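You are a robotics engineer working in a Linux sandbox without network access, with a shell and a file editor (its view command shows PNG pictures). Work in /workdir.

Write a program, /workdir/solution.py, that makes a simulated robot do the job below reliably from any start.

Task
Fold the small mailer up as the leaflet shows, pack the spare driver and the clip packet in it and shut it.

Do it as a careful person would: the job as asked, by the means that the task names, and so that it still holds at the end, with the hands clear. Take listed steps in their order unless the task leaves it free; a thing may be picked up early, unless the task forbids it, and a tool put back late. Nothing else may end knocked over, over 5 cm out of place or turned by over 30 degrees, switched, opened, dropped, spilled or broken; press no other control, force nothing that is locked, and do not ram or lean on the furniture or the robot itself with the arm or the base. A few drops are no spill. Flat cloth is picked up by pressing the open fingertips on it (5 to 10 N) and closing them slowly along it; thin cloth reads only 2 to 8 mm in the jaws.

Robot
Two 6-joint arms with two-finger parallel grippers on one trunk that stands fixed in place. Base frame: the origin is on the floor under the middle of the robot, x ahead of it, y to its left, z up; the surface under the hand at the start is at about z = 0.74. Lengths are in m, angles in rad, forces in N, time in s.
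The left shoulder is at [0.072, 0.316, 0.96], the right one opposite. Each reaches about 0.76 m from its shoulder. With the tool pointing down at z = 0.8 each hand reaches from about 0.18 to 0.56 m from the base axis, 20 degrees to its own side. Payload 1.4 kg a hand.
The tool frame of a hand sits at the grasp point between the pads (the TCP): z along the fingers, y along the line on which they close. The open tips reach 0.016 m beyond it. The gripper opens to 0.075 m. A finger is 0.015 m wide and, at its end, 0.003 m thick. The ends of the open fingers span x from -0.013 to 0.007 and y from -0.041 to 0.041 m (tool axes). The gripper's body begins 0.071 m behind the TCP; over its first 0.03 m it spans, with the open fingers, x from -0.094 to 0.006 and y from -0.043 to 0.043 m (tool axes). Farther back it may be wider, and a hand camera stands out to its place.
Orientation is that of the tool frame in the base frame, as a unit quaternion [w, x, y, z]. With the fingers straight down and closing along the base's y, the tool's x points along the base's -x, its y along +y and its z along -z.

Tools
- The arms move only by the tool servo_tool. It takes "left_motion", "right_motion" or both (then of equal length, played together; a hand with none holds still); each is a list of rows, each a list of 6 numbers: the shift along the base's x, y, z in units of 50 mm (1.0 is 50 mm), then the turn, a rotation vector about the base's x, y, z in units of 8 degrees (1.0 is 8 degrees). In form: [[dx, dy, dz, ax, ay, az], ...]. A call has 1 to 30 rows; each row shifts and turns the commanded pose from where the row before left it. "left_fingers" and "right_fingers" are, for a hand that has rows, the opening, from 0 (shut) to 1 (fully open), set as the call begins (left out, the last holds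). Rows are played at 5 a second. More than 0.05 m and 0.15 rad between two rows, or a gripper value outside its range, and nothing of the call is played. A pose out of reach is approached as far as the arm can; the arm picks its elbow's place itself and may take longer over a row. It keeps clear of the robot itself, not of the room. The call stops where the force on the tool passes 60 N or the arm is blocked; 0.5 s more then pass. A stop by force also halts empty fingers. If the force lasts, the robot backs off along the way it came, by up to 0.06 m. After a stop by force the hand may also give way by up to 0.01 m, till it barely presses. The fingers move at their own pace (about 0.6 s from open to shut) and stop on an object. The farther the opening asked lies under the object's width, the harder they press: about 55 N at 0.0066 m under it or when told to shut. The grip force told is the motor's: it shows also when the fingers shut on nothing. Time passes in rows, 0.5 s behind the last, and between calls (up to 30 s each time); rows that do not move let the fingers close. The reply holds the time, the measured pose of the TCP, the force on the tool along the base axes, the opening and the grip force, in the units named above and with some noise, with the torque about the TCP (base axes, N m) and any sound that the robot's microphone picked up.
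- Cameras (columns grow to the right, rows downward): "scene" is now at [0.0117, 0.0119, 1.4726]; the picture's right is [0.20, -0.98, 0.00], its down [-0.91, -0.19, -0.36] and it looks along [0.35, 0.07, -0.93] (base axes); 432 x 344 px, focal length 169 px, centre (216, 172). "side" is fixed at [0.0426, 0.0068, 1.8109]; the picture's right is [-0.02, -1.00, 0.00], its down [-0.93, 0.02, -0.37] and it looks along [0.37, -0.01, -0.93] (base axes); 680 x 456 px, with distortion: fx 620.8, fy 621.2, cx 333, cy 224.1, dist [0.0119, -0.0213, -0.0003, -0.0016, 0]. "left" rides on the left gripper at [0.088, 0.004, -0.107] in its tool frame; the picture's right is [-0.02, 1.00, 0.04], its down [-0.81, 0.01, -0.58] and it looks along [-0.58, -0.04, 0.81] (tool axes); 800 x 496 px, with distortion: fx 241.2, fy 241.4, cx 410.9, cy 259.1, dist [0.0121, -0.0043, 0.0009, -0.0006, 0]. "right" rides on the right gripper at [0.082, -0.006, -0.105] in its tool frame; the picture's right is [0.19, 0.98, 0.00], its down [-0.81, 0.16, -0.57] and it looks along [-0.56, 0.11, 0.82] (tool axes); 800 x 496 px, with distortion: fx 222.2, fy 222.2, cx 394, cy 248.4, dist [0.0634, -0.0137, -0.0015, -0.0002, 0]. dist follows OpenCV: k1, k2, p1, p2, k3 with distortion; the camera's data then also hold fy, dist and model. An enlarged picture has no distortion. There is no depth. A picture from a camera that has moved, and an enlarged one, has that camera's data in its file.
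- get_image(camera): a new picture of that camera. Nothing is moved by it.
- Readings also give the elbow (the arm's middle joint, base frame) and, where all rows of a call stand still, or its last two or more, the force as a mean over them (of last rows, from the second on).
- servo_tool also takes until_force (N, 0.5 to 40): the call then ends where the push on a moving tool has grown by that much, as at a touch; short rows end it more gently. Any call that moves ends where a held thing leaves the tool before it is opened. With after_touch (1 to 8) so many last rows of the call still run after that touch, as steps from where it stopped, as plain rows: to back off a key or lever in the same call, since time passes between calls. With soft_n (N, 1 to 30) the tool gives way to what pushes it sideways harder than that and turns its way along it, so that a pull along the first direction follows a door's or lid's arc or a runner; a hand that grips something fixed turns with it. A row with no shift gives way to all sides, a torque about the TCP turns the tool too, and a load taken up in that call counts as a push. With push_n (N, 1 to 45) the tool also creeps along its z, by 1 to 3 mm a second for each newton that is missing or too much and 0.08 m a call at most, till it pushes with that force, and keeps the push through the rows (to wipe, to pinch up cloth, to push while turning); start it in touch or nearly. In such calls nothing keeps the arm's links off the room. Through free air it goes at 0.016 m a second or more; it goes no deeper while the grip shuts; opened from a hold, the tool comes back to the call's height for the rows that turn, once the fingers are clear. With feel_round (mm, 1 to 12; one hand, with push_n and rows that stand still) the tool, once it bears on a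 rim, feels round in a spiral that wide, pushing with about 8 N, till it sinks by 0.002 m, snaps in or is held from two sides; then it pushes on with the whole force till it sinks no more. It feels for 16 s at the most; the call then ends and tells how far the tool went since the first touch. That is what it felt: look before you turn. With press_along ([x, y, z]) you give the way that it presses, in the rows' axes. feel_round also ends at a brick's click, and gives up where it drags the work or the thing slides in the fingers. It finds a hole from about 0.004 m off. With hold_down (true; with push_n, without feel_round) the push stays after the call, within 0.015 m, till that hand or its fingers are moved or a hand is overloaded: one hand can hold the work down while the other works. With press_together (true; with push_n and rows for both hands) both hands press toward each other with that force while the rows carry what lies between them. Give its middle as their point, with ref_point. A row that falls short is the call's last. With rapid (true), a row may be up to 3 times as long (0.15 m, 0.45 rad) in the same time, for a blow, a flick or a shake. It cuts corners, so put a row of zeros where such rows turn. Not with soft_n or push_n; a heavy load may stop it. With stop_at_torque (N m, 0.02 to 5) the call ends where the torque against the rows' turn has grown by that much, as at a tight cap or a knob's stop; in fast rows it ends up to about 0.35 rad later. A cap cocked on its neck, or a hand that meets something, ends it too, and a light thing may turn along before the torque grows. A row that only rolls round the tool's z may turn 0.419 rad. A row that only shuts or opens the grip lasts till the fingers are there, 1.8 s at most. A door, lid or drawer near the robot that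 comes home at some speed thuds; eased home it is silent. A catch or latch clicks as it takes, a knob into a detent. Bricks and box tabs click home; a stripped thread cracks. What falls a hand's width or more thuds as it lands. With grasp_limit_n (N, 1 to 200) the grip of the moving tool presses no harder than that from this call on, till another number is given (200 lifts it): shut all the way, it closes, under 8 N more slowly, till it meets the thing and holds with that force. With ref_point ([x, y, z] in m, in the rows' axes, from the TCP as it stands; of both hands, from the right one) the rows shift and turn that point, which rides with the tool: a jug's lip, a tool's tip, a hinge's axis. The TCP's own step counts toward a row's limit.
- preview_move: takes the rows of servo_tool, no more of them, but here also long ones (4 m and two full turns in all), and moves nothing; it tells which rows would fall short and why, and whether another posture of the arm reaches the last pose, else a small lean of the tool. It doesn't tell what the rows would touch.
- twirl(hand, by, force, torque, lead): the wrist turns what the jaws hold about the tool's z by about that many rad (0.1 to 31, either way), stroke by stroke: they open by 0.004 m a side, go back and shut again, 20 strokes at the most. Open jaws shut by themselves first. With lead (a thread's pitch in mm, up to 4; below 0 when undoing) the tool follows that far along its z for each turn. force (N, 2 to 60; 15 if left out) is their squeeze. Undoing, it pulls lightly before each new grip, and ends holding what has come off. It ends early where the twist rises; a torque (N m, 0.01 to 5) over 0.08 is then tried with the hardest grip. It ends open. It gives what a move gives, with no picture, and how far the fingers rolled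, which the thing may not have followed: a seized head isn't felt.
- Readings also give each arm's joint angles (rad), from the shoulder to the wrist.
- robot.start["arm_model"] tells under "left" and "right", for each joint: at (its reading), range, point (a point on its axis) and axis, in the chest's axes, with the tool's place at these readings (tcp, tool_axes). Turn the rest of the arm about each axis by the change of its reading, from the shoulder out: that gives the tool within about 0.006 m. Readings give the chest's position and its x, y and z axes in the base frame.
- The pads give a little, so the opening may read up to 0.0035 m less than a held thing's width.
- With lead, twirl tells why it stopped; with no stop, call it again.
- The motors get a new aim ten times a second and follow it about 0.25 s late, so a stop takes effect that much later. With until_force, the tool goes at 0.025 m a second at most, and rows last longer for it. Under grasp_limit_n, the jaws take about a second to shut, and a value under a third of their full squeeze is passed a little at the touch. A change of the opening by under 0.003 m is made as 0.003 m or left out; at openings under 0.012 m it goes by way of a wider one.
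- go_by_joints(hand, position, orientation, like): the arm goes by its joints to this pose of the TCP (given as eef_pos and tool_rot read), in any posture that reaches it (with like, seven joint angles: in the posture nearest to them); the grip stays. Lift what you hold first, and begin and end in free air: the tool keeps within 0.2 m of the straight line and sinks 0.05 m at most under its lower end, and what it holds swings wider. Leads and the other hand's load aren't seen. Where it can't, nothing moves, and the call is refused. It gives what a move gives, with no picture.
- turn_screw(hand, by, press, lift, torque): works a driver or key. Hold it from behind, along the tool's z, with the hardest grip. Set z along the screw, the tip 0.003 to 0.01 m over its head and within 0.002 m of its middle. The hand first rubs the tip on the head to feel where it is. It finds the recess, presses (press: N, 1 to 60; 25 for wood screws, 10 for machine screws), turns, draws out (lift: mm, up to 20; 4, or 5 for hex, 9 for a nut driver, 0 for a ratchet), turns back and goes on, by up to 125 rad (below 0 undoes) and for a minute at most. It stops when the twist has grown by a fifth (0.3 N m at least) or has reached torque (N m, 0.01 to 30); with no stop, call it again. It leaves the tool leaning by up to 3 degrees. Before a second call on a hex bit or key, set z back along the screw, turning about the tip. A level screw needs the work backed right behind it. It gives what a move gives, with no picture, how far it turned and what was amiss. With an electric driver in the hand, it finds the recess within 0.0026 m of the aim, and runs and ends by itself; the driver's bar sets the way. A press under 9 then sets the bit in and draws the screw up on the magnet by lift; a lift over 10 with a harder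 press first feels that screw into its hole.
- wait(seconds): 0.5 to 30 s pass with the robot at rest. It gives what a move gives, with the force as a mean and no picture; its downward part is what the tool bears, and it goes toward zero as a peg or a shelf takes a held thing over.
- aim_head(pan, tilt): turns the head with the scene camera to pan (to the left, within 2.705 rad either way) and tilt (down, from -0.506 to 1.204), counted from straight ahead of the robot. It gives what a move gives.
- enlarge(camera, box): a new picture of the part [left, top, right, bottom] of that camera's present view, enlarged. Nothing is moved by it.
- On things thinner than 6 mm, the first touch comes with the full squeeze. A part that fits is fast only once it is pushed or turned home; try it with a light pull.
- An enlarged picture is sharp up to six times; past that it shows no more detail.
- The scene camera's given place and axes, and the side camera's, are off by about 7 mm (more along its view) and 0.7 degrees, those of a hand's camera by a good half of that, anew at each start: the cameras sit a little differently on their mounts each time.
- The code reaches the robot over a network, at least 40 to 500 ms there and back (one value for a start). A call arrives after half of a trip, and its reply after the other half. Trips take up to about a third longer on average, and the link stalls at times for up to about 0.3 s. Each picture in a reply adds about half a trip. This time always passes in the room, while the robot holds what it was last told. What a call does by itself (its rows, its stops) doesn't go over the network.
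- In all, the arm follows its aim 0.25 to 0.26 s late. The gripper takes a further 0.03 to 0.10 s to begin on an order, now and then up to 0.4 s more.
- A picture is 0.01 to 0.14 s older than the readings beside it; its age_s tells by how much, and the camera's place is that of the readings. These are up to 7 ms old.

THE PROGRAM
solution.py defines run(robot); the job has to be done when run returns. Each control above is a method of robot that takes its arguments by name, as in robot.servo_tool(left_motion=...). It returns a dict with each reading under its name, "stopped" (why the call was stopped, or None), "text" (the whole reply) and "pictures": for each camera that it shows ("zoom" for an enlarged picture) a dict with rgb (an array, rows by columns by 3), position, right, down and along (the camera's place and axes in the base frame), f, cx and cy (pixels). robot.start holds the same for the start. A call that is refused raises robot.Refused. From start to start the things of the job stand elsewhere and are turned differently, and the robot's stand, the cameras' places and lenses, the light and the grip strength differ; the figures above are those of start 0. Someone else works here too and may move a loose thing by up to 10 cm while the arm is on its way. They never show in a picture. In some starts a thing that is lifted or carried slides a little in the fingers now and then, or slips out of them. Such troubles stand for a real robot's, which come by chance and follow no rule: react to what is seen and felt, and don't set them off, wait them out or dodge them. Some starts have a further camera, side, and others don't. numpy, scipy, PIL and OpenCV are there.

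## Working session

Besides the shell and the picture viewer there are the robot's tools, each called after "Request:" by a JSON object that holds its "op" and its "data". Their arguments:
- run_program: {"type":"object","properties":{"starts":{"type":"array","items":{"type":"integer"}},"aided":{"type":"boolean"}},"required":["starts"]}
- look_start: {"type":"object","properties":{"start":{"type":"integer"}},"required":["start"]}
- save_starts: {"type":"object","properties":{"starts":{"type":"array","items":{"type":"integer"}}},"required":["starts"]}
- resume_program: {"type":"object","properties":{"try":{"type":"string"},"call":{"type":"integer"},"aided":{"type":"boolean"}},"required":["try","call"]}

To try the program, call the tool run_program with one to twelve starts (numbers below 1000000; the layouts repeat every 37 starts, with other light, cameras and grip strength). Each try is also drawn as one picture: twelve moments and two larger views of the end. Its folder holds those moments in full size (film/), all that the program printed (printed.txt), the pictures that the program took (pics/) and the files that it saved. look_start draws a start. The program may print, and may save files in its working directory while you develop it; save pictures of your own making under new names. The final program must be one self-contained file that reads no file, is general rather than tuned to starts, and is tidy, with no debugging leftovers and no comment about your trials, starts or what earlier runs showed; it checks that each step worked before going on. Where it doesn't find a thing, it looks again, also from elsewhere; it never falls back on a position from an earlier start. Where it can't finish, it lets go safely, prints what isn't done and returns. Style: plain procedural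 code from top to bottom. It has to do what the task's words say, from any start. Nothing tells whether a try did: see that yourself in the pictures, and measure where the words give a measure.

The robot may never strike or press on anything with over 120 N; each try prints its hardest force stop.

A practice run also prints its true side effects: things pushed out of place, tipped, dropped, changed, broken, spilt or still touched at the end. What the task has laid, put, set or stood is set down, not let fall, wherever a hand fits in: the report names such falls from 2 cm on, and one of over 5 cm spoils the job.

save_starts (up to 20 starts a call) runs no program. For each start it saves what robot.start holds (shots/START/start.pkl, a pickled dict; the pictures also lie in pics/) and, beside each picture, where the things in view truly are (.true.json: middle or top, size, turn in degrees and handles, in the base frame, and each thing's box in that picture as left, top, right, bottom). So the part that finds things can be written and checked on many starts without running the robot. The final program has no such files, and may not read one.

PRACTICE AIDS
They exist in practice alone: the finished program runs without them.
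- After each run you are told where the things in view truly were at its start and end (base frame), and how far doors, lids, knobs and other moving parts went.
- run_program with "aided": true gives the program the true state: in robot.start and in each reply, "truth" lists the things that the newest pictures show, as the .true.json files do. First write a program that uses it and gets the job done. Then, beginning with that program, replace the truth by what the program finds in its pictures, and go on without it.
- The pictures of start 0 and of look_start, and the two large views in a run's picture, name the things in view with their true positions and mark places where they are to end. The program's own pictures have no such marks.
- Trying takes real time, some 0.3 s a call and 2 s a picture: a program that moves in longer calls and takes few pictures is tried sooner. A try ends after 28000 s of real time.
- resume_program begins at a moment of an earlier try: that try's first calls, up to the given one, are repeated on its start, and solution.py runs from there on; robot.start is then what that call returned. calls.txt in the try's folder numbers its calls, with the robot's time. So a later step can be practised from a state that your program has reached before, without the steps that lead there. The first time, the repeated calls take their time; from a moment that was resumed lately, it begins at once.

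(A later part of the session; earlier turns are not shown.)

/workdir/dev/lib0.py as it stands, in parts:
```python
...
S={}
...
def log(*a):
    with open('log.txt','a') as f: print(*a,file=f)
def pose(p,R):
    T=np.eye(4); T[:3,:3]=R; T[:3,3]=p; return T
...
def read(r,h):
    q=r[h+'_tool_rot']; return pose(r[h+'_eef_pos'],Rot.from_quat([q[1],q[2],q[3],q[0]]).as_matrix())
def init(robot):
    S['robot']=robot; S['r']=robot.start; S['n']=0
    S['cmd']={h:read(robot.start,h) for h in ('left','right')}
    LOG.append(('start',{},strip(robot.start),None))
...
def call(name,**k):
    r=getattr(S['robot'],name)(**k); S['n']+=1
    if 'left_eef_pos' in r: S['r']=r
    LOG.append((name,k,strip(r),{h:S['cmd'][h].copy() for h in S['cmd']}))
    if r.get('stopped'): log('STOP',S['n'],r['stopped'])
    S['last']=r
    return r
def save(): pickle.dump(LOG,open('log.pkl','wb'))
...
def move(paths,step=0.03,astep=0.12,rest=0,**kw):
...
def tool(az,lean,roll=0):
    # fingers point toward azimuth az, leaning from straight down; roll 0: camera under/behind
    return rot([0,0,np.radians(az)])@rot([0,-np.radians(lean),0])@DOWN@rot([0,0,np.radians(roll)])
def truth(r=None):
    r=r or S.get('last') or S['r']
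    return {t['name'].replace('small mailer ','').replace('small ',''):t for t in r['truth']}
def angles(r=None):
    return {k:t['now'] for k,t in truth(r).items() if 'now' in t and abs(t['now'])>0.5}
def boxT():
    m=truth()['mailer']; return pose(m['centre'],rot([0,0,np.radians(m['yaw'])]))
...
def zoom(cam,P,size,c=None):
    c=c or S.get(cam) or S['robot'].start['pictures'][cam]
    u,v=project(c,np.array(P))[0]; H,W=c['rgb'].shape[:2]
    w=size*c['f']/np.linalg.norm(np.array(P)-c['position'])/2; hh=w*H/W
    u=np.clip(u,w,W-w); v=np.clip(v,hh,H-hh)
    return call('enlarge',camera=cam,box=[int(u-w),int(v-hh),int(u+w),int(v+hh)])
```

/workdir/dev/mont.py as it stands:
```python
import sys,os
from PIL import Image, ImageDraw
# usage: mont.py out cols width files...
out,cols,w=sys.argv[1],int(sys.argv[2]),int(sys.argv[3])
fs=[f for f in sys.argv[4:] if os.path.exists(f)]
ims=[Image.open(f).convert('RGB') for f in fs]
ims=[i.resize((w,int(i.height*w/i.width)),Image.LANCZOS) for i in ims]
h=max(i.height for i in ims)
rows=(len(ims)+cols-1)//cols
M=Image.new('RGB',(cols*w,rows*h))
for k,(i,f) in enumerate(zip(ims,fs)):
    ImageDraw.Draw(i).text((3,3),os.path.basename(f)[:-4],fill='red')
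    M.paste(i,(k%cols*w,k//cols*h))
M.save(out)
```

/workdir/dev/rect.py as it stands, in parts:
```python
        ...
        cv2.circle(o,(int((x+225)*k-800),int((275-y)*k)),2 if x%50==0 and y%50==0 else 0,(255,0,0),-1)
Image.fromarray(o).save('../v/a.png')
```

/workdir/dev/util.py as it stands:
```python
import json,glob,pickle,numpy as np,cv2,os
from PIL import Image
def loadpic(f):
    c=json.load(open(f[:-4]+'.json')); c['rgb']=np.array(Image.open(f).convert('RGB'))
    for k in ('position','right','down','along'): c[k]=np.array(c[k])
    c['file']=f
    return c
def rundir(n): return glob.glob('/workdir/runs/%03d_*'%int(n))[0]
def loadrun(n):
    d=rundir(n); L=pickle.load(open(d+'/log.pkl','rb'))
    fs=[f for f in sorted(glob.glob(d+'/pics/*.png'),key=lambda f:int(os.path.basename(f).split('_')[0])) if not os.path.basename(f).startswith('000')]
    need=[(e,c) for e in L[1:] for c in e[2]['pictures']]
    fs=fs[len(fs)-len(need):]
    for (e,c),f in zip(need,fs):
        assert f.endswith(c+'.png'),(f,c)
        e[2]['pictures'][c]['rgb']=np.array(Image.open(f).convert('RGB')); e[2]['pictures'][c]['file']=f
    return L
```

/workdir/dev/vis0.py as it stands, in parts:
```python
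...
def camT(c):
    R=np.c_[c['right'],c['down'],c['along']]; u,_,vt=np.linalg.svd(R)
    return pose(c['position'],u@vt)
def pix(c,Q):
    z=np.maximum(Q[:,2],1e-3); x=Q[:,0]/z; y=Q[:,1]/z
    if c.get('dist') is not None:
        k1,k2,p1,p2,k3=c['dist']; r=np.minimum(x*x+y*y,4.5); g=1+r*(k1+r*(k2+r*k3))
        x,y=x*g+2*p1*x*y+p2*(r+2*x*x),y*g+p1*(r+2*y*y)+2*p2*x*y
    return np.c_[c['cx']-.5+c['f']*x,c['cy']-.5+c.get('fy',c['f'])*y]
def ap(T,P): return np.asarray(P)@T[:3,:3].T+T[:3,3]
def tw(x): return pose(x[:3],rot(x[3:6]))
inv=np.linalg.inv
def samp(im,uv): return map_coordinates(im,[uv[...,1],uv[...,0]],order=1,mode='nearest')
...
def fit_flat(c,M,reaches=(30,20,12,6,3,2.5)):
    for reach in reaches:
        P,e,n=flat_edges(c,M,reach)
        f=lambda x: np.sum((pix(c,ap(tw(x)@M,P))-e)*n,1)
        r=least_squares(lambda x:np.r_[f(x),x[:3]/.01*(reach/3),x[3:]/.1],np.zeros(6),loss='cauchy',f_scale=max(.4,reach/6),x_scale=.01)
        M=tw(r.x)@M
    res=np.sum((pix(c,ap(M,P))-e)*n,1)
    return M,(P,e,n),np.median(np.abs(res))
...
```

```bash
cd /workdir; d=$(ls -d runs/* | tail -1); f=($(ls $d/pics/*zoom.png)); python3 dev/mont.py v/a.png 3 660 ${f[@]:0:6} ${f[@]:9:2}
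```

```text
(no output)
```

View /workdir/v/a.png

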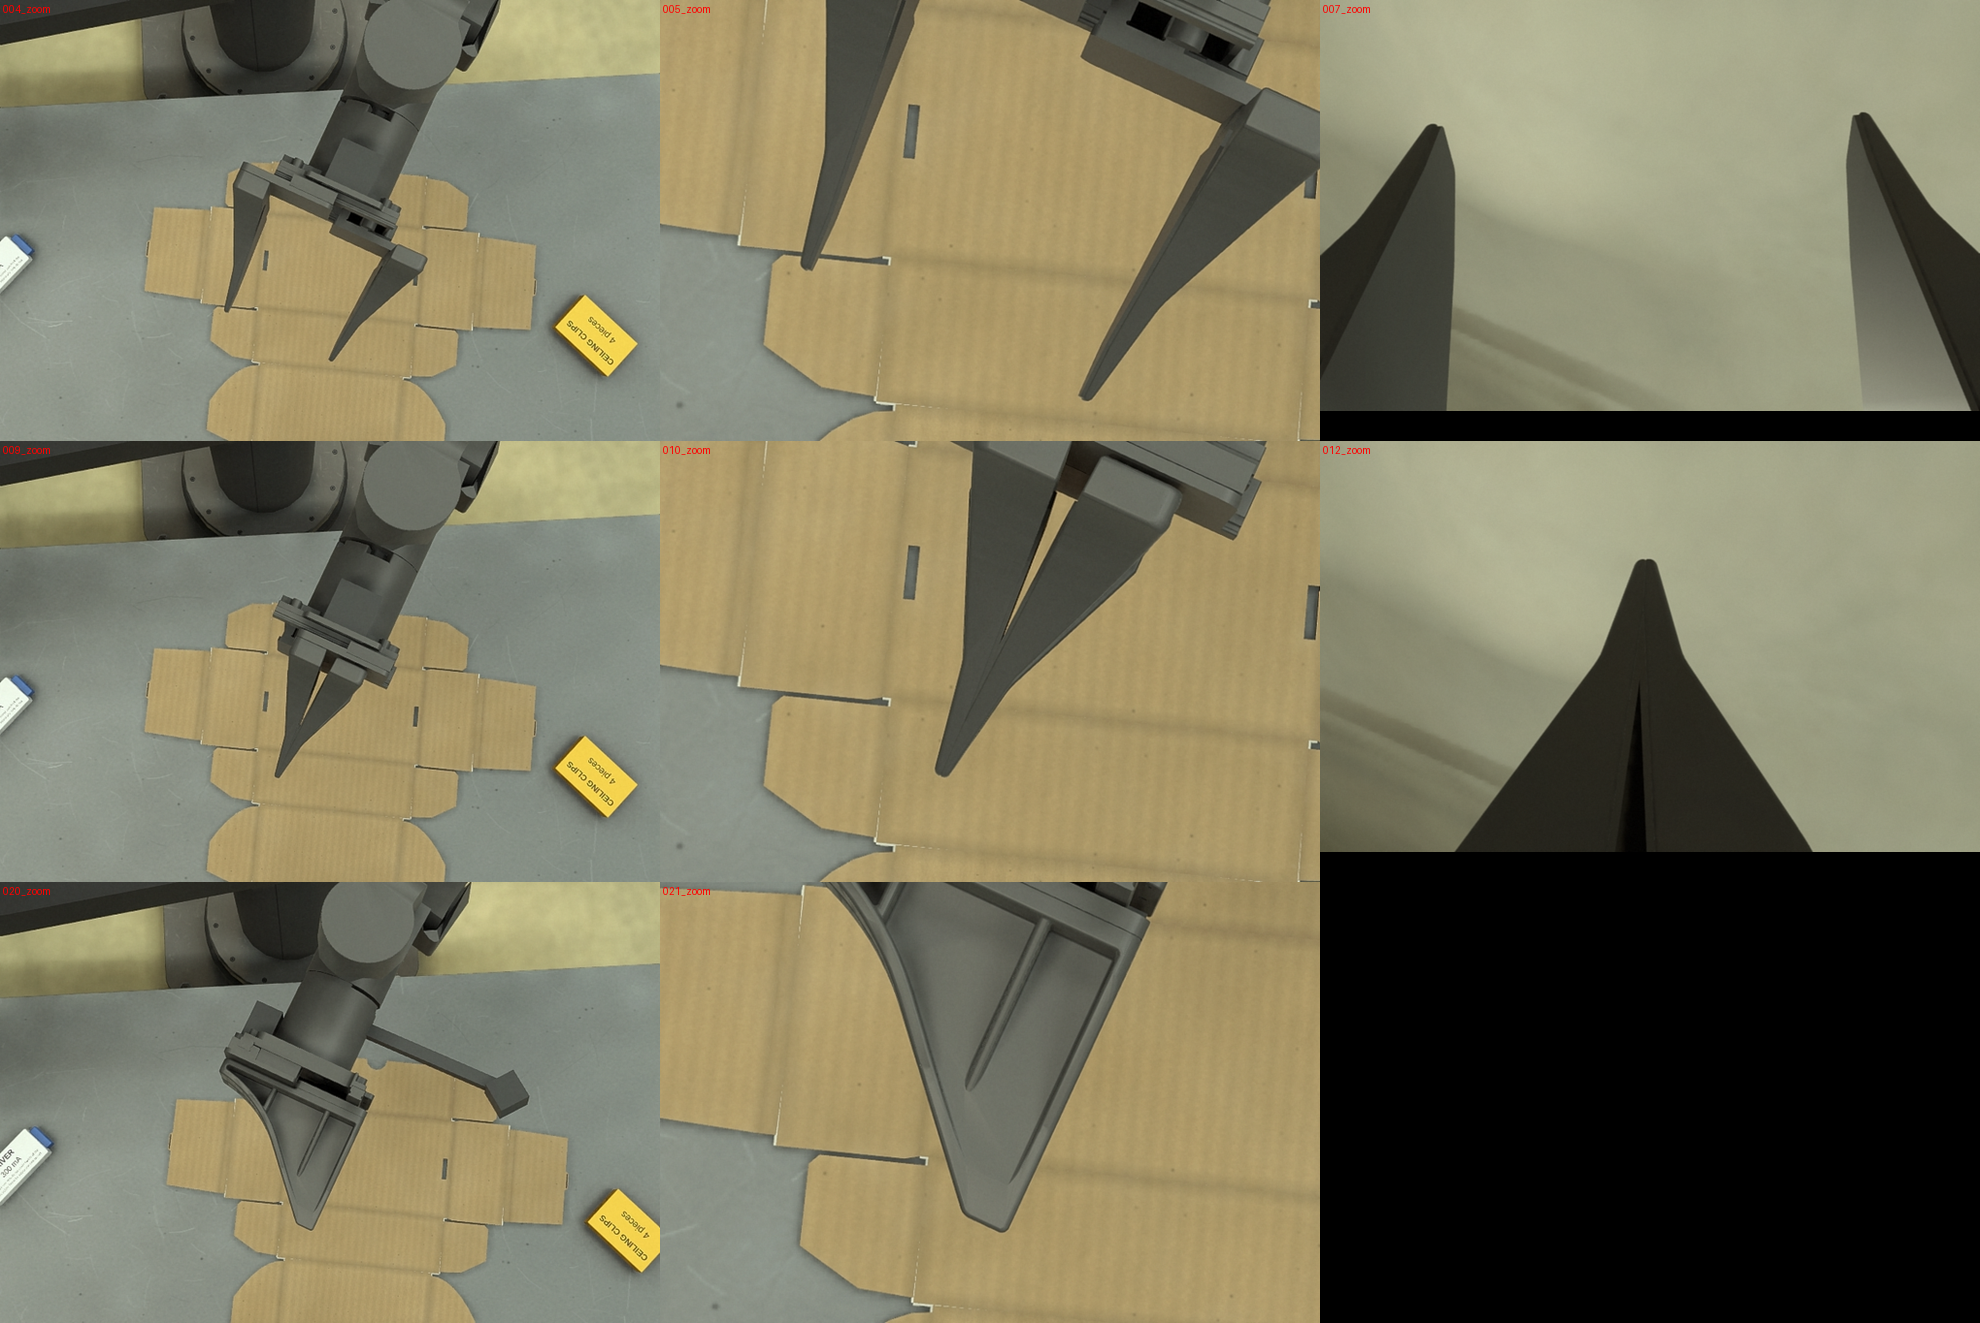

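```bash
cd /workdir
cat > dev/tips.py <<'E'
from util import *
exec(open('lib0.py').read()); exec(open('vis0.py').read())
np.set_printoptions(precision=2)
def tips(c,M,gap):
    lum=cv2.GaussianBlur(c['rgb'].astype(np.float32).mean(2),(0,0),.7); out=[]
    for s in (-1,1):
        p=pix(c,ap(M,[[.005,s*(gap/2+.001),.015],[.0,s*(gap/2+.002),.0]])); d=p[0]-p[1]; d/=np.linalg.norm(d); e=np.array([d[1],-d[0]])
        k=c['f']/250
        a=np.arange(-30,22,.25)*k; b=np.arange(-24,24,.25)*k
        im=samp(lum,p[0]+a[:,None,None]*d+b[None,:,None]*e)
        lo=np.percentile(im[:60],8); hi=np.median(im[130:])
        if hi-lo<30 or im[170:].std()>8: return None
        n,lab=cv2.connectedComponents((im<(lo+hi)/2).astype(np.uint8))
        m=lab==np.bincount(lab[0][lab[0]>0]).argmax()
        i,j=np.nonzero(m); t=i>=i.max()-4
        out.append(p[0]+a[i.max()]*d+b[j[t]].mean()*e)
    return np.array(out)
R=[]
for s in range(37):
    d=pickle.load(open(f'../shots/{s}/start.pkl','rb'))
    for h in ('left','right'):
        c=d['pictures'][h]; M=inv(camT(c))@read(d,h); g=d[h+'_finger_gap']
        t=tips(c,M,g)
        if t is None: continue
        r=least_squares(lambda x:(pix(c,ap(M,np.array([[.005,-g/2-.001,.015],[.005,g/2+.001,.015]])+x/1000))-t).ravel(),np.zeros(3))
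        if np.abs(r.fun).max()<1.5: R.append(np.r_[r.x,M[:3,:3]@r.x,np.abs(r.fun).max(),inv(M)[:3,3]*1000])
R=np.array(R); print(len(R)); print(np.median(R,0),'\n',R.mean(0),'\n',R.std(0),'\n',R.min(0),'\n',R.max(0))
E
cd dev; python3 tips.py
cat > lay.py <<'E'
from util import *
exec(open('lib0.py').read()); exec(open('vis0.py').read())
ims=[]
for s in range(36):
    d=pickle.load(open(f'../shots/{s}/start.pkl','rb')); c=d['pictures']['scene']
    X,Y=np.meshgrid(np.arange(.9,.1,-.004),np.arange(.62,-.62,-.004),indexing='ij')
    uv=pix(c,ap(inv(camT(c)),np.c_[X.ravel(),Y.ravel(),np.full(X.size,.74)])).astype(np.float32).reshape(X.shape+(2,))
    im=cv2.remap(c['rgb'],uv,None,cv2.INTER_LINEAR)
    for x in (.2,.3,.4,.5,.6,.7,.8): cv2.line(im,(150,int((.9-x)/.004)),(160,int((.9-x)/.004)),(255,0,0))
    cv2.putText(im,str(s),(3,15),0,.5,(255,255,0))
    ims.append(im)
Image.fromarray(np.vstack([np.hstack(ims[i:i+6]) for i in range(0,36,6)])).save('../v/a.png')
E
python3 lay.py
```

```text
42
[   1.7     0.43   -0.78    0.55   -1.07   -2.44    0.23   83.16    2.66 -105.41] 
 [   2.31    0.45   -0.83    0.48   -1.29   -2.07    0.29   83.21    0.45 -105.73] 
 [2.91 2.14 4.1  2.1  2.29 4.49 0.23 2.99 7.86 1.93] 
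 [  -3.68   -5.08   -7.97   -5.27   -6.71  -10.96    0.01   77.34  -13.23 -109.02] 
 [   8.55    4.67    7.71    4.5     4.55    6.54    1.09   88.44   13.07 -101.91]
```

View /workdir/v/a.png

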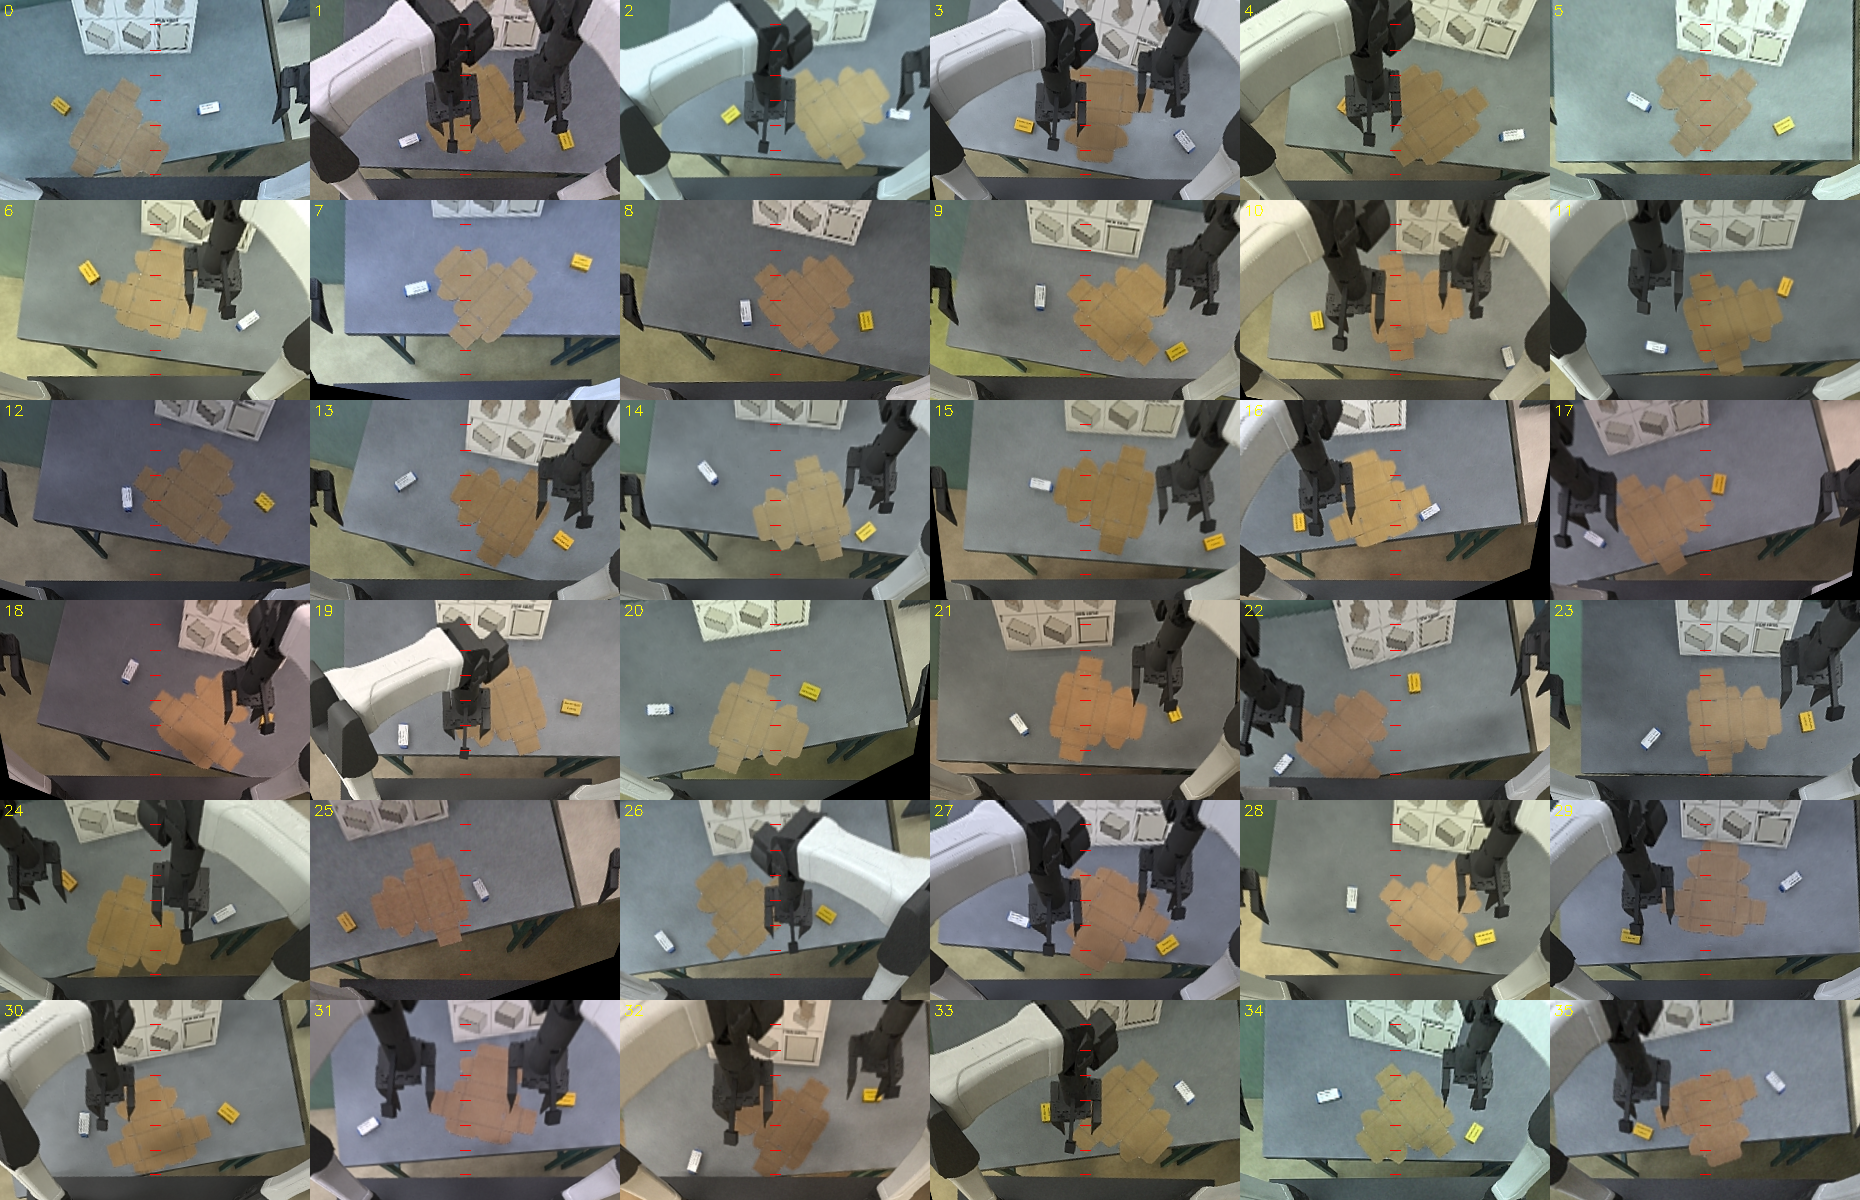

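```bash
cd /workdir; cat > dev/kin.py <<'E'
SIDE={'left':1,'right':-1}
LIMITS=np.array([[-2.58,2.58],[-1.53,2.05],[0.33,3.05],[-1.53,1.53],[-1.53,1.53],[-2.05,2.05]])
def rot(v):
    return cv2.Rodrigues(np.array(v,float))[0]
def rx(a): c,s=np.cos(a),np.sin(a); return np.array([[1,0,0],[0,c,-s],[0,s,c]])
def ry(a): c,s=np.cos(a),np.sin(a); return np.array([[c,0,s],[0,1,0],[-s,0,c]])
def rz(a): c,s=np.cos(a),np.sin(a); return np.array([[c,-s,0],[s,c,0],[0,0,1]])
def chain(h,q):
    p0=np.array([.06,.3*SIDE[h],.96]); R=rz(q[0]); n=R[:,1]
    p1=p0+.02*R[:,0]; p2=p1+.264*(R@ry(q[1]))[:,2]; p3=p2+.2523*(R@ry(q[1]+q[2]-.2402))[:,2]
    R=R@ry(q[1]+q[2]+q[3]); a4=R[:,0]; p4=p3+.074*R[:,2]
    R=R@rx(q[4])@rz(q[5])
    return pose(p4+R@[.044,0,.1662],R),np.array([p0,p1,p2,p3,p4,p4]),np.array([[0,0,1],n,n,n,a4,R[:,2]])
def joints(h,T):
    w=T[:3,3]-T[:3,:3]@[.044,0,.1662]-[.06,.3*SIDE[h],.96]
    q0=np.arctan2(w[1],w[0]); R=rz(-q0)@T[:3,:3]
    pitch=np.arctan2(R[0,2],R[2,2])%(2*np.pi); q4=-np.arcsin(np.clip(R[1,2],-1,1)); q5=np.arctan2(R[1,0],R[1,1])
    r=np.hypot(w[0],w[1])-.02-.074*np.sin(pitch); z=w[2]-.074*np.cos(pitch)
    e=np.arccos(np.clip((r*r+z*z-.264**2-.2523**2)/(2*.264*.2523),-1,1))
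    q1=np.arctan2(r,z)-np.arctan2(.2523*np.sin(e),.264+.2523*np.cos(e))
    return np.array([q0,q1,e+.2402,pitch-q1-e-.2402,q4,q5])
def margin(h,T):
    q=joints(h,T); return min((q-LIMITS[:,0]).min(),(LIMITS[:,1]-q).min())
def weight_torques(h,q):
    T,P,A=chain(h,q); g=P[4]+.04*A[5]
    C=np.array([(P[1]+P[2])/2,(P[2]+P[3])/2,(P[3]+P[4])/2,g,.7*g+.3*T[:3,3]]); W=9.8*np.array([1.3,1,.45,.4,.6])
    out=np.zeros(6)
    for j in range(1,6):
        m=W[j-1:]@(C[j-1:]-P[j]); out[j]=m[0]*A[j][1]-m[1]*A[j][0]
    return out
CAL_SD=np.r_[[.012]*3,[.035]*3,[.005]*3,[.007]*3,.001,.001,.003,.003,[.004]*3,[.006]*3]
CAL0=np.r_[np.zeros(12),.001,.0018,.0055,.0055,np.zeros(6)]
def true_of(h,T,y=None,pre=None):
    y=S['cal'][h] if y is None else y
    if pre is None:
        q=joints(h,T); pre=q,weight_torques(h,q),inv(chain(h,q)[0])@T
    q,g,rest=pre
    o=np.array([.06,.3*SIDE[h],.92]); R=rot(y[9:12])
    return pose(y[6:9]+o-R@o,R)@chain(h,q+y[:6]+np.r_[0,y[12:16],0]*g)[0]@rest
def cmd_of(h,T):
    C=T
    for _ in range(3): C=C@inv(true_of(h,C))@T
    return C
def where(h): return true_of(h,read(S['r'],h))
def hand(p,az,lean,roll=0,at=(0,0,0)):
    R=tool(az,lean,roll); return pose((np.array(p,float)-R@(np.array(at,float)+[0,0,16]))/1000,R)
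def tip(h,at=(0,0,0)): return ap(inv(S['B'])@where(h),(np.array(at)+[0,0,16])/1000)*1000
def go(paths,**kw):
    P={}
    for h,p in paths.items():
        P[h]=[cmd_of(h,S['B']@T) for T in (p if isinstance(p,list) else [p])]
        m=min(margin(h,T) for T in P[h])
        if m<0: log('REACH',h,m,[joints(h,T) for T in P[h] if margin(h,T)==m][0])
    return move(P,**kw)
TIPF=np.array([[.0055,-.001,.015],[.0055,.001,.015]])
def find_tips(c,M,gap):
    lum=cv2.GaussianBlur(c['rgb'].astype(np.float32).mean(2),(0,0),.7); out=[]
    for s in (-1,1):
        p=pix(c,ap(M,[[.005,s*(gap/2+.001),.015],[.0,s*(gap/2+.002),.0]])); d=p[0]-p[1]; d/=np.linalg.norm(d); e=np.array([d[1],-d[0]])
        k=c['f']/250
        a=np.arange(-30,22,.25)*k; b=np.arange(-24,24,.25)*k
        im=samp(lum,p[0]+a[:,None,None]*d+b[None,:,None]*e)
        lo=np.percentile(im[:60],8); hi=np.median(im[130:])
        if hi-lo<20 or im[170:].std()>12: return None
        n,lab=cv2.connectedComponents((im<(lo+hi)/2).astype(np.uint8))
        if not lab[0].any(): return None
        m=lab==np.bincount(lab[0][lab[0]>0]).argmax()
        i,j=np.nonzero(m); t=i>=i.max()-4
        out.append(p[0]+a[i.max()]*d+b[j[t]].mean()*e)
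    return np.array(out)
def observe_flat(h):
    c=call('get_image',camera=h)['pictures'][h]; T=read(S['r'],h); X=inv(T)@camT(c)
    M,(P,e,n),res=fit_flat(c,inv(where(h)@X@tw(S['cal'][h][16:]))@S['B'])
    f=lambda x: np.sum((pix(c,ap(tw(x)@M,P))-e)*n,1)
    Jm=np.array([(f(d*1e-5)-f(np.zeros(6)))/1e-5 for d in np.eye(6)]).T
    cov=inv(Jm.T@Jm)*1.0+np.diag([.0002]*3+[.0008]*3)**2
    q=joints(h,T); g=S['r'][h+'_finger_gap']
    o=dict(h=h,T=T,X=X,M=M,W=np.linalg.cholesky(inv(cov)).T,pre=(q,weight_torques(h,q),inv(chain(h,q)[0])@T),tips=find_tips(c,inv(X),g),gap=g,c={k:c[k] for k in ('f','fy','cx','cy','dist')})
    log('flat',h,len(P),res,None if o['tips'] is None else o['tips'].ravel())
    return o
def calibrate(obs):
    B0=S['B']
    tp={h:np.median([o['tips'] for o in obs if o['h']==h and o['tips'] is not None],0) for h in SIDE}
    def res(x):
        B=B0@tw([*x[:3],0,0,x[3]]); out=[x[:4]/[.02,.02,.01,.05]]
        for h,y in zip(SIDE,(x[4:26],x[26:])):
            out.append(y/CAL_SD); y=y+CAL0; K=tw(y[16:])
            for o in obs:
                if o['h']==h:
                    D=inv(true_of(h,o['T'],y,o['pre'])@o['X']@K)@B@inv(o['M'])
                    out.append(o['W']@np.r_[D[:3,3],D[2,1],D[0,2],D[1,0]]); k=o
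            out.append((pix(k['c'],ap(inv(k['X']@K),TIPF+np.outer([-1,1],[0,k['gap']/2,0])))-tp[h]).ravel()/.4)
        return np.concatenate(out)
    r=least_squares(res,np.zeros(48),x_scale=.01,max_nfev=6)
    S['B']=B0@tw([*r.x[:3],0,0,r.x[3]]); S['cal']={'left':r.x[4:26]+CAL0,'right':r.x[26:]+CAL0}
    log('cal cost',r.cost,len(r.fun),r.x[:4])
def state():
    return 'STATE='+repr({'B':S['B'].tolist(),'cal':{h:S['cal'][h].tolist() for h in SIDE},'cmd':{h:S['cmd'][h].tolist() for h in SIDE}})
def show(*hs):
    for h in hs:
        T=read(S['r'],h); C=S['cmd'][h]; m=truth(S['r'])['mailer'] if 'truth' in S['r'] else {'centre':0,'yaw':0,'tilt':0}
        log(S['n'],h[0],'tip',tip(h).round(1),'lag',((ap(C,[0,0,.016])-ap(T,[0,0,.016]))@S['B'][:3,:3]*1000).round(1),'F',(np.array(S['r'].get(h+'_mean force',S['r'][h+'_force']))@S['B'][:3,:3]).round(1),m['centre'],m['yaw'],m['tilt'],angles(S['r']) if 'truth' in S['r'] else '')
def snap(p=(0,0,30),size=.4,cam='side'): return zoom(cam,ap(S['B'],np.array(p)/1000),size)
E
cat > dev/e3.py <<'E'
def run(robot):
    init(robot); S['B']=boxT(); S['cal']={h:CAL0.copy() for h in SIDE}
    home={h:pose([.3,.35*s,.95],tool(0,0)) for h,s in SIDE.items()}
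    move(home)
    obs=[]
    for h,s in SIDE.items():
        for p,az,lean,roll in [([-60,-50,90],60,10,0),([-70,-30,50],60,0,70),([-40,0,60],55,45,80),([-50,-10,60],10,35,0),([-50,-10,60],95,35,0),([-40,0,60],55,45,-80),([-70,-30,50],60,0,-70)]:
            go({h:hand([s*p[0],p[1],p[2]],90+s*(az-90),lean,s*roll)},rest=1)
            obs.append(observe_flat(h))
        move({h:home[h]})
    calibrate(obs)
    call('aim_head',pan=0,tilt=1.0); S['scene']=call('get_image',camera='scene')['pictures']['scene']
    call('wait',seconds=.5)
    log(S['n'],state())
    # stiffness and touch
    for h,s in SIDE.items():
        for az,lean,roll in [(50,20,0),(50,55,90)]:
            a=(90+s*(az-90),lean,s*roll)
            at=(6,0,0) if roll==0 else (0,0,0)
            go({h:hand([-30*s,0,40],*a,at)},**{h+'_fingers':0})
            for z in (6,3,0,-3,-6,-12,-20,-6,0,5):
                go({h:hand([-30*s,0,z],*a,at)},rest=3,step=.005); show(h)
            go({h:hand([-30*s,0,60],*a,at)})
        move({h:home[h]})
    save()
E
cat dev/lib0.py dev/vis0.py dev/kin.py dev/e3.py > solution.py; cd dev; python3 -c "
from util import *
exec(open('lib0.py').read()); exec(open('vis0.py').read()); exec(open('kin.py').read())
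L=loadrun(4)
for e in L[18:60:8]:
    r=e[2]
    if 'left_eef_pos' in r:
        for h in SIDE:
            T=read(r,h); q=joints(h,T); print(q,r[h+'_joint angles'],np.abs(chain(h,q)[0]-T).max())
"
```

```text
[-0.5466  0.6443  1.4276  0.8968 -0.0007 -0.0249] [0.546, 0.644, 0.0, 1.428, 0.897, 1.571, 0.026] 3.3306690738754696e-16
[-0.1707  0.0644  1.874   1.2005  0.0036 -0.1707] [-0.171, 0.066, 0.0, 1.873, 1.201, 1.574, -0.171] 5.551115123125783e-16
[-0.4656  0.6288  1.6879  0.428   0.4765  0.8279] [0.466, 0.63, 0.0, 1.688, 0.428, 1.093, -0.829] 1.5265566588595902e-16
[-0.1707  0.0644  1.874   1.2005  0.0036 -0.1707] [-0.171, 0.066, 0.0, 1.873, 1.201, 1.574, -0.171] 5.551115123125783e-16
[-0.541   0.6395  1.445   0.8777  0.0005 -0.0189] [0.541, 0.639, 0.0, 1.447, 0.878, 1.571, 0.019] 4.440892098500626e-16
[-0.1707  0.0644  1.874   1.2005  0.0036 -0.1707] [-0.171, 0.066, 0.0, 1.873, 1.201, 1.574, -0.171] 5.551115123125783e-16
[-0.5434  0.6442  1.4505  0.8759  0.0009 -0.0156] [0.543, 0.644, 0.0, 1.45, 0.876, 1.571, 0.016] 4.440892098500626e-16
[-0.1707  0.0644  1.874   1.2005  0.0036 -0.1707] [-0.171, 0.066, 0.0, 1.873, 1.201, 1.574, -0.171] 5.551115123125783e-16
```

Request:
{"op": "run_program", "data": {"starts": [6], "aided": true}}

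```text
start 6: the program ran to its end; ended at 147 s after 84 calls; force stops 0; side effects: none; picture: runs/006_start6/film.png
truly, at the start (base frame, m): small mailer middle [0.466, 0.007, 0.746], turned -107.0 degrees; spare driver middle [0.401, -0.362, 0.754], turned 126.0 degrees; small mailer inside top [0.47, 0.006, 0.748], turned -107.0 degrees; clip packet middle [0.589, 0.258, 0.753], turned -145.0 degrees; small mailer right front ear middle [0.359, -0.073, 0.746], turned to -0.0 degrees (shut 90.0, open 0.0); small mailer right inner wall middle [0.414, -0.167, 0.746], turned to -0.0 degrees (shut 90.0, open 0.0); small mailer right wall top middle [0.423, -0.137, 0.746], turned to -0.0 degrees (shut 90.0, open 0.0); small mailer right outer wall middle [0.432, -0.106, 0.746], turned to -0.0 degrees (shut 90.0, open 0.0); small mailer front wall middle [0.389, 0.03, 0.746], turned to 0.0 degrees (shut 90.0, open 0.0); small mailer right back ear middle [0.511, -0.119, 0.746], turned to 0.0 degrees (shut 90.0, open 0.0); small mailer back wall middle [0.543, -0.017, 0.746], turned to -0.0 degrees (shut 90.0, open 0.0); small mailer right lid wing middle [0.591, -0.133, 0.746], turned to 0.0 degrees (shut 90.0, open 0.0); small mailer left front ear middle [0.422, 0.132, 0.746], turned to -0.0 degrees (shut 90.0, open 0.0); small mailer left outer wall middle [0.5, 0.119, 0.746], turned to -0.0 degrees (shut 90.0, open 0.0); small mailer lid middle [0.619, -0.039, 0.746], turned to -0.0 degrees (shut 90.0, open 0.0); small mailer left back ear middle [0.573, 0.087, 0.746], turned to 0.0 degrees (shut 90.0, open 0.0)
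truly, at the end (base frame, m): small mailer middle [0.468, 0.007, 0.746], turned -107.0 degrees; spare driver middle [0.401, -0.362, 0.754], turned 126.0 degrees; small mailer inside top [0.472, 0.005, 0.748], turned -107.0 degrees; clip packet middle [0.589, 0.258, 0.753], turned -145.0 degrees; small mailer right inner wall middle [0.416, -0.167, 0.746], turned to -0.0 degrees (shut 90.0, open 0.0); small mailer right wall top middle [0.425, -0.137, 0.746], turned to -0.0 degrees (shut 90.0, open 0.0); small mailer left front ear middle [0.424, 0.132, 0.746], turned to 0.0 degrees (shut 90.0, open 0.0); small mailer right outer wall middle [0.434, -0.106, 0.746], turned to 0.0 degrees (shut 90.0, open 0.0); small mailer left inner wall middle [0.521, 0.18, 0.746], turned to -0.0 degrees (shut 90.0, open 0.0); small mailer right front ear middle [0.361, -0.073, 0.746], turned to 0.0 degrees (shut 90.0, open 0.0); small mailer left wall top middle [0.511, 0.15, 0.746], turned to -0.0 degrees (shut 90.0, open 0.0); small mailer left outer wall middle [0.502, 0.119, 0.746], turned to 0.0 degrees (shut 90.0, open 0.0); small mailer right back ear middle [0.513, -0.119, 0.746], turned to 0.0 degrees (shut 90.0, open 0.0); small mailer front wall middle [0.391, 0.03, 0.746], turned to 0.0 degrees (shut 90.0, open 0.0); small mailer right lid wing middle [0.593, -0.134, 0.746], turned to 0.0 degrees (shut 90.0, open 0.0); small mailer left back ear middle [0.575, 0.087, 0.746], turned to 0.0 degrees (shut 90.0, open 0.0)
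truly, parts that move: small mailer right front ear turns from 90 (shut) to 0 (open) degrees: -0 at the start, -0 to -0 on the way, 0 at the end; small mailer right inner wall turns from 90 (shut) to 0 (open) degrees: -0 at the start, -0 to -0 on the way, -0 at the end; small mailer right wall top turns from 90 (shut) to 0 (open) degrees: -0 at the start, -0 to -0 on the way, -0 at the end; small mailer right outer wall turns from 90 (shut) to 0 (open) degrees: -0 at the start, -0 to -0 on the way, 0 at the end; small mailer front wall turns from 90 (shut) to 0 (open) degrees: 0 at the start, 0 to 0 on the way, 0 at the end; small mailer right back ear turns from 90 (shut) to 0 (open) degrees: 0 at the start, 0 to 0 on the way, 0 at the end; small mailer back wall turns from 90 (shut) to 0 (open) degrees: -0 at the start, -0 to -0 on the way, -0 at the end; small mailer right lid wing turns from 90 (shut) to 0 (open) degrees: 0 at the start, 0 to 0 on the way, 0 at the end
```

```bash
cd /workdir; d=$(ls -d runs/* | tail -1); cut -c1-110 $d/log.txt
```

```text
flat left 279 0.14061230568859906 [328.389  210.9699 469.4267 207.2803]
flat left 245 0.1784309211483623 [328.6367 210.8974 469.4739 207.3454]
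flat left 222 0.09700281664601323 [328.4175 211.0726 469.5188 207.4762]
flat left 270 0.10502129973383392 [328.2338 210.8302 469.5092 207.2327]
flat left 277 0.16738521290988756 [328.3458 211.0099 469.6019 207.109 ]
flat left 218 0.19097007304311436 None
flat left 214 0.15350448907623354 [328.3471 211.0446 469.525  207.2954]
flat right 270 0.17972669537686986 [352.8473 201.9692 483.2535 225.1116]
flat right 196 0.12261109815836682 [352.9025 202.1632 483.0421 224.9348]
flat right 217 0.11041705626956803 [352.9218 202.1677 483.2477 225.1572]
flat right 259 0.11559738304708772 [352.8193 202.212  483.2022 225.1333]
flat right 240 0.13399855157859486 [352.7292 202.1515 483.2653 225.0911]
flat right 235 0.14226138625578993 [352.5087 202.0932 487.5178 216.1398]
flat right 188 0.1608756812736171 None
cal cost 65.56376117495577 140 [ 0.0017  0.0016  0.0017 -0.0025]
34 STATE={'B': [[-0.29477592311655915, 0.9555664054113563, 0.0, 0.46699517597243395], [-0.9555664054113563, -0
36 l tip [-28.    6.6  10.2] lag [ 1.6 -2.3 -2.1] F [-0.2 -0.6  0.8] [0.466, 0.007, 0.746] -107.0 0 {}
37 l tip [-28.2   6.5   6.7] lag [ 1.9 -2.2 -1.6] F [-0.  -1.   0.4] [0.466, 0.007, 0.746] -107.0 0 {}
38 l tip [-28.1   6.3   3.8] lag [ 1.8 -1.9 -1.7] F [-0.5 -1.   0.8] [0.466, 0.007, 0.746] -107.0 0 {}
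39 l tip [-28.2   6.2   3.7] lag [ 1.9 -1.9 -4.6] F [-0.4 -1.6  2. ] [0.466, 0.007, 0.746] -107.0 0 {}
40 l tip [-28.2   6.5   3.6] lag [ 1.9 -2.2 -7.5] F [-0.1 -1.6  2.6] [0.466, 0.007, 0.746] -107.0 0 {}
41 l tip [-27.4   9.3   3.9] lag [  1.2  -5.1 -13.7] F [-0.5 -1.2  4.2] [0.467, 0.006, 0.746] -107.0 0 {}
42 l tip [-27.1  10.1   2.9] lag [  0.9  -6.  -20.7] F [-0.9 -3.5  7.8] [0.468, 0.006, 0.746] -107.0 0 {}
43 l tip [-27.2  10.1   3.7] lag [ 0.9 -5.9 -7.5] F [0.  0.3 2.7] [0.468, 0.006, 0.746] -107.0 0 {}
44 l tip [-26.8  10.    4. ] lag [ 0.5 -5.8 -1.8] F [0.5 0.3 0.9] [0.468, 0.006, 0.746] -107.0 0 {}
45 l tip [-27.8   6.3   4.2] lag [ 1.4 -2.   2.9] F [-0.3 -0.9 -0.2] [0.468, 0.006, 0.746] -107.0 0 {}
48 l tip [-31.7  -0.9   6.2] lag [ 1.6  0.9 -0.2] F [-0.  -0.8  1.4] [0.468, 0.006, 0.746] -107.0 0 {}
49 l tip [-31.8  -0.8   3.7] lag [ 1.8  0.8 -0.7] F [-0.3 -1.   1.1] [0.468, 0.006, 0.746] -107.0 0 {}
50 l tip [-31.3   2.    3.9] lag [ 1.3 -2.1 -3.8] F [-0.2 -1.1  1.7] [0.468, 0.006, 0.746] -107.0 0 {}
51 l tip [-31.1   4.    3.4] lag [ 1.1 -4.2 -6.2] F [ 0.  -1.   2.2] [0.468, 0.005, 0.746] -107.0 0 {}
52 l tip [-30.3   5.8   3.6] lag [ 0.4 -6.1 -9.4] F [-0.2 -1.   2.1] [0.469, 0.005, 0.746] -107.0 0 {}
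53 l tip [-29.6   9.6   3.3] lag [ -0.2 -10.2 -15.1] F [ 0.3 -1.1  3.1] [0.469, 0.005, 0.746] -107.0 0 {}
54 l tip [-28.4  13.7   3.2] lag [ -1.4 -14.6 -22.8] F [-0.2 -1.2  3.2] [0.469, 0.005, 0.746] -107.0 0 {}
55 l tip [-30.    8.3   3.6] lag [ 0.1 -8.7 -9.4] F [ 0.4  1.1 -0.8] [0.468, 0.005, 0.746] -107.0 0 {}
56 l tip [-30.1   4.2   3.7] lag [ 0.1 -4.4 -3.6] F [-0.1  1.  -1.3] [0.468, 0.006, 0.746] -107.0 0 {}
57 l tip [-31.    1.3   3.9] lag [ 1.  -1.3  1.1] F [ 0.4  1.  -1.2] [0.467, 0.006, 0.746] -107.0 0 {}
61 r tip [27.2  5.5 10.9] lag [-0.8 -1.3 -2.9] F [ 0.1 -0.2  0.8] [0.467, 0.006, 0.746] -107.0 0 {}
62 r tip [27.7  4.9  6.7] lag [-1.3 -0.7 -1.7] F [0.2 0.3 1. ] [0.467, 0.006, 0.746] -107.0 0 {}
63 r tip [27.1  5.2  4.8] lag [-0.7 -0.9 -2.8] F [ 0.2 -0.4  0.4] [0.467, 0.006, 0.746] -107.0 0 {}
64 r tip [26.9  5.3  3.8] lag [-0.5 -1.  -4.8] F [ 0.4 -0.3  2.4] [0.467, 0.006, 0.746] -107.0 0 {}
65 r tip [26.8  5.2  3.6] lag [-0.4 -1.  -7.6] F [ 1.2 -1.2  2.8] [0.467, 0.006, 0.746] -107.0 0 {}
66 r tip [25.7  6.2  3.4] lag [  0.7  -2.  -13.5] F [ 1.8 -1.1  4.9] [0.468, 0.007, 0.746] -107.0 0 {}
67 r tip [24.1  7.9  2.9] lag [  2.3  -3.7 -21.1] F [ 1.3 -1.1  7.3] [0.469, 0.007, 0.746] -107.0 0 {}
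68 r tip [24.   7.5  3.4] lag [ 2.4 -3.3 -7.5] F [ 0.4 -0.5  3.1] [0.469, 0.007, 0.746] -107.0 0 {}
69 r tip [24.   7.4  3.9] lag [ 2.4 -3.1 -2. ] F [0.1 0.1 0.3] [0.469, 0.007, 0.746] -107.0 0 {}
70 r tip [26.3  5.7  4.2] lag [ 0.1 -1.4  2.8] F [-0.9  0.7 -0.9] [0.469, 0.007, 0.746] -107.0 0 {}
73 r tip [33.3 -0.8  6.7] lag [-3.4  0.8 -0.6] F [ 0.8 -0.2  1.4] [0.469, 0.007, 0.746] -107.0 0 {}
74 r tip [32.6 -0.8  4.2] lag [-2.6  0.8 -1.2] F [ 1.  -0.3  1.6] [0.469, 0.007, 0.746] -107.0 0 {}
75 r tip [31.4  0.6  4. ] lag [-1.4 -0.6 -4. ] F [ 1.3 -0.7  1.9] [0.469, 0.007, 0.746] -107.0 0 {}
76 r tip [29.9  1.5  3.9] lag [-0.  -1.5 -7. ] F [ 0.7 -0.4  2.2] [0.469, 0.007, 0.746] -107.0 0 {}
77 r tip [28.3  2.3  3.6] lag [ 1.5 -2.3 -9.7] F [ 0.6 -0.4  2.7] [0.469, 0.007, 0.746] -107.0 0 {}
78 r tip [24.9  4.8  3.2] lag [  4.9  -4.7 -15.4] F [ 0.9 -0.4  3.2] [0.47, 0.008, 0.746] -107.0 0 {}
79 r tip [21.7  7.6  2.6] lag [  8.   -7.4 -22.9] F [ 1.5 -0.6  4.1] [0.47, 0.008, 0.746] -107.0 0 {}
80 r tip [26.8  4.4  3.8] lag [ 3.  -4.3 -9.9] F [-1.2  0.7 -1. ] [0.469, 0.007, 0.746] -107.0 0 {}
81 r tip [30.   2.3  4. ] lag [-0.2 -2.2 -4.1] F [-0.7  0.5 -0.7] [0.468, 0.007, 0.746] -107.0 0 {}
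82 r tip [32.1  0.3  4.3] lag [-2.3 -0.3  0.8] F [-1.4  0.9 -1.8] [0.468, 0.007, 0.746] -107.0 0 {}
```

```bash
cd /workdir/dev; python3 -c "
from util import *
exec(open('lib0.py').read()); exec(open('vis0.py').read()); exec(open('kin.py').read())
L=loadrun(6)
for h in SIDE:
  A=[];Bq=[]
  for e in L[1:]:
    r=e[2]
    if e[0]=='servo_tool' and h+'_motion' in e[1]:
        T=read(r,h); q=joints(h,T); qc=joints(h,e[3][h]); _,P,Ax=chain(h,q)
        F=np.array(r.get(h+'_mean force',r[h+'_force'])); M=np.array(r[h+'_torque'])
        A.append(qc-q); Bq.append(-(np.cross(Ax,T[:3,3]-P)@F+Ax@M))
  A=np.array(A);Bq=np.array(Bq)
  print(h,np.array([np.polyfit(A[:,j],Bq[:,j],1) for j in range(6)]).T, A.std(0),np.abs(A[:8]).max(0))
print(L[40][2]['text'])
"; grep STATE ../runs/006_start6/log.txt | cut -d' ' -f2- > st6.py
```

```text
left [[-7.1896 60.6738 54.4416 11.2201  2.3918  4.1943]
 [-0.0373  0.0677 -0.158  -0.1911 -0.0014  0.0264]] [0.0025 0.01   0.0062 0.0187 0.0069 0.0034] [0.0084 0.0098 0.0099 0.0103 0.0123 0.0096]
right [[17.1603 69.3957 31.0505  8.7763  4.6136  2.53  ]
 [ 0.0098 -0.1452  0.2127 -0.1034 -0.0058  0.0125]] [0.002  0.0102 0.0062 0.0195 0.0054 0.004 ] [0.0061 0.0078 0.0123 0.0053 0.0104 0.0046]
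clock: 64.9
left_eef_pos: [0.4785, 0.0414, 0.7634]
left_tool_rot: [0.135, 0.462, 0.87, -0.101]
left_force: [-1.4, 0.5, 2.1]
left_mean force: [-1.5, 0.55, 2.65]
left_torque: [0.07, 0.06, 0.01]
left_finger_gap: 0.0
left_finger_force: 44.3
left_joint angles: [0.525, 0.951, 0.0, 1.299, 0.609, 1.381, -0.424]
left_elbow: [0.263, 0.182, 1.1129]
right_eef_pos: [0.2988, -0.35, 0.9466]
right_tool_rot: [-0.003, 0.001, 1.0, 0.001]
right_force: [0.2, 0.6, -0.5]
right_mean force: [-0.04, 0.15, -0.55]
right_torque: [-0.03, 0.03, 0.0]
right_finger_gap: 0.0751
right_finger_force: 0.0
right_joint angles: [-0.175, 0.073, 0.0, 1.883, 1.19, 1.571, -0.173]
right_elbow: [0.0991, -0.3071, 1.2231]
left joints allow a turn about the tool's z of: [1.571, -2.443]
chest position: [-0.0001, -0.0001, 0.9599]
chest axes: [[1.0, 0.0, 0.0], [0.0, 1.0, 0.0], [0.0, 0.0, 1.0]]
head pan, tilt: [0.0, 0.998]
```

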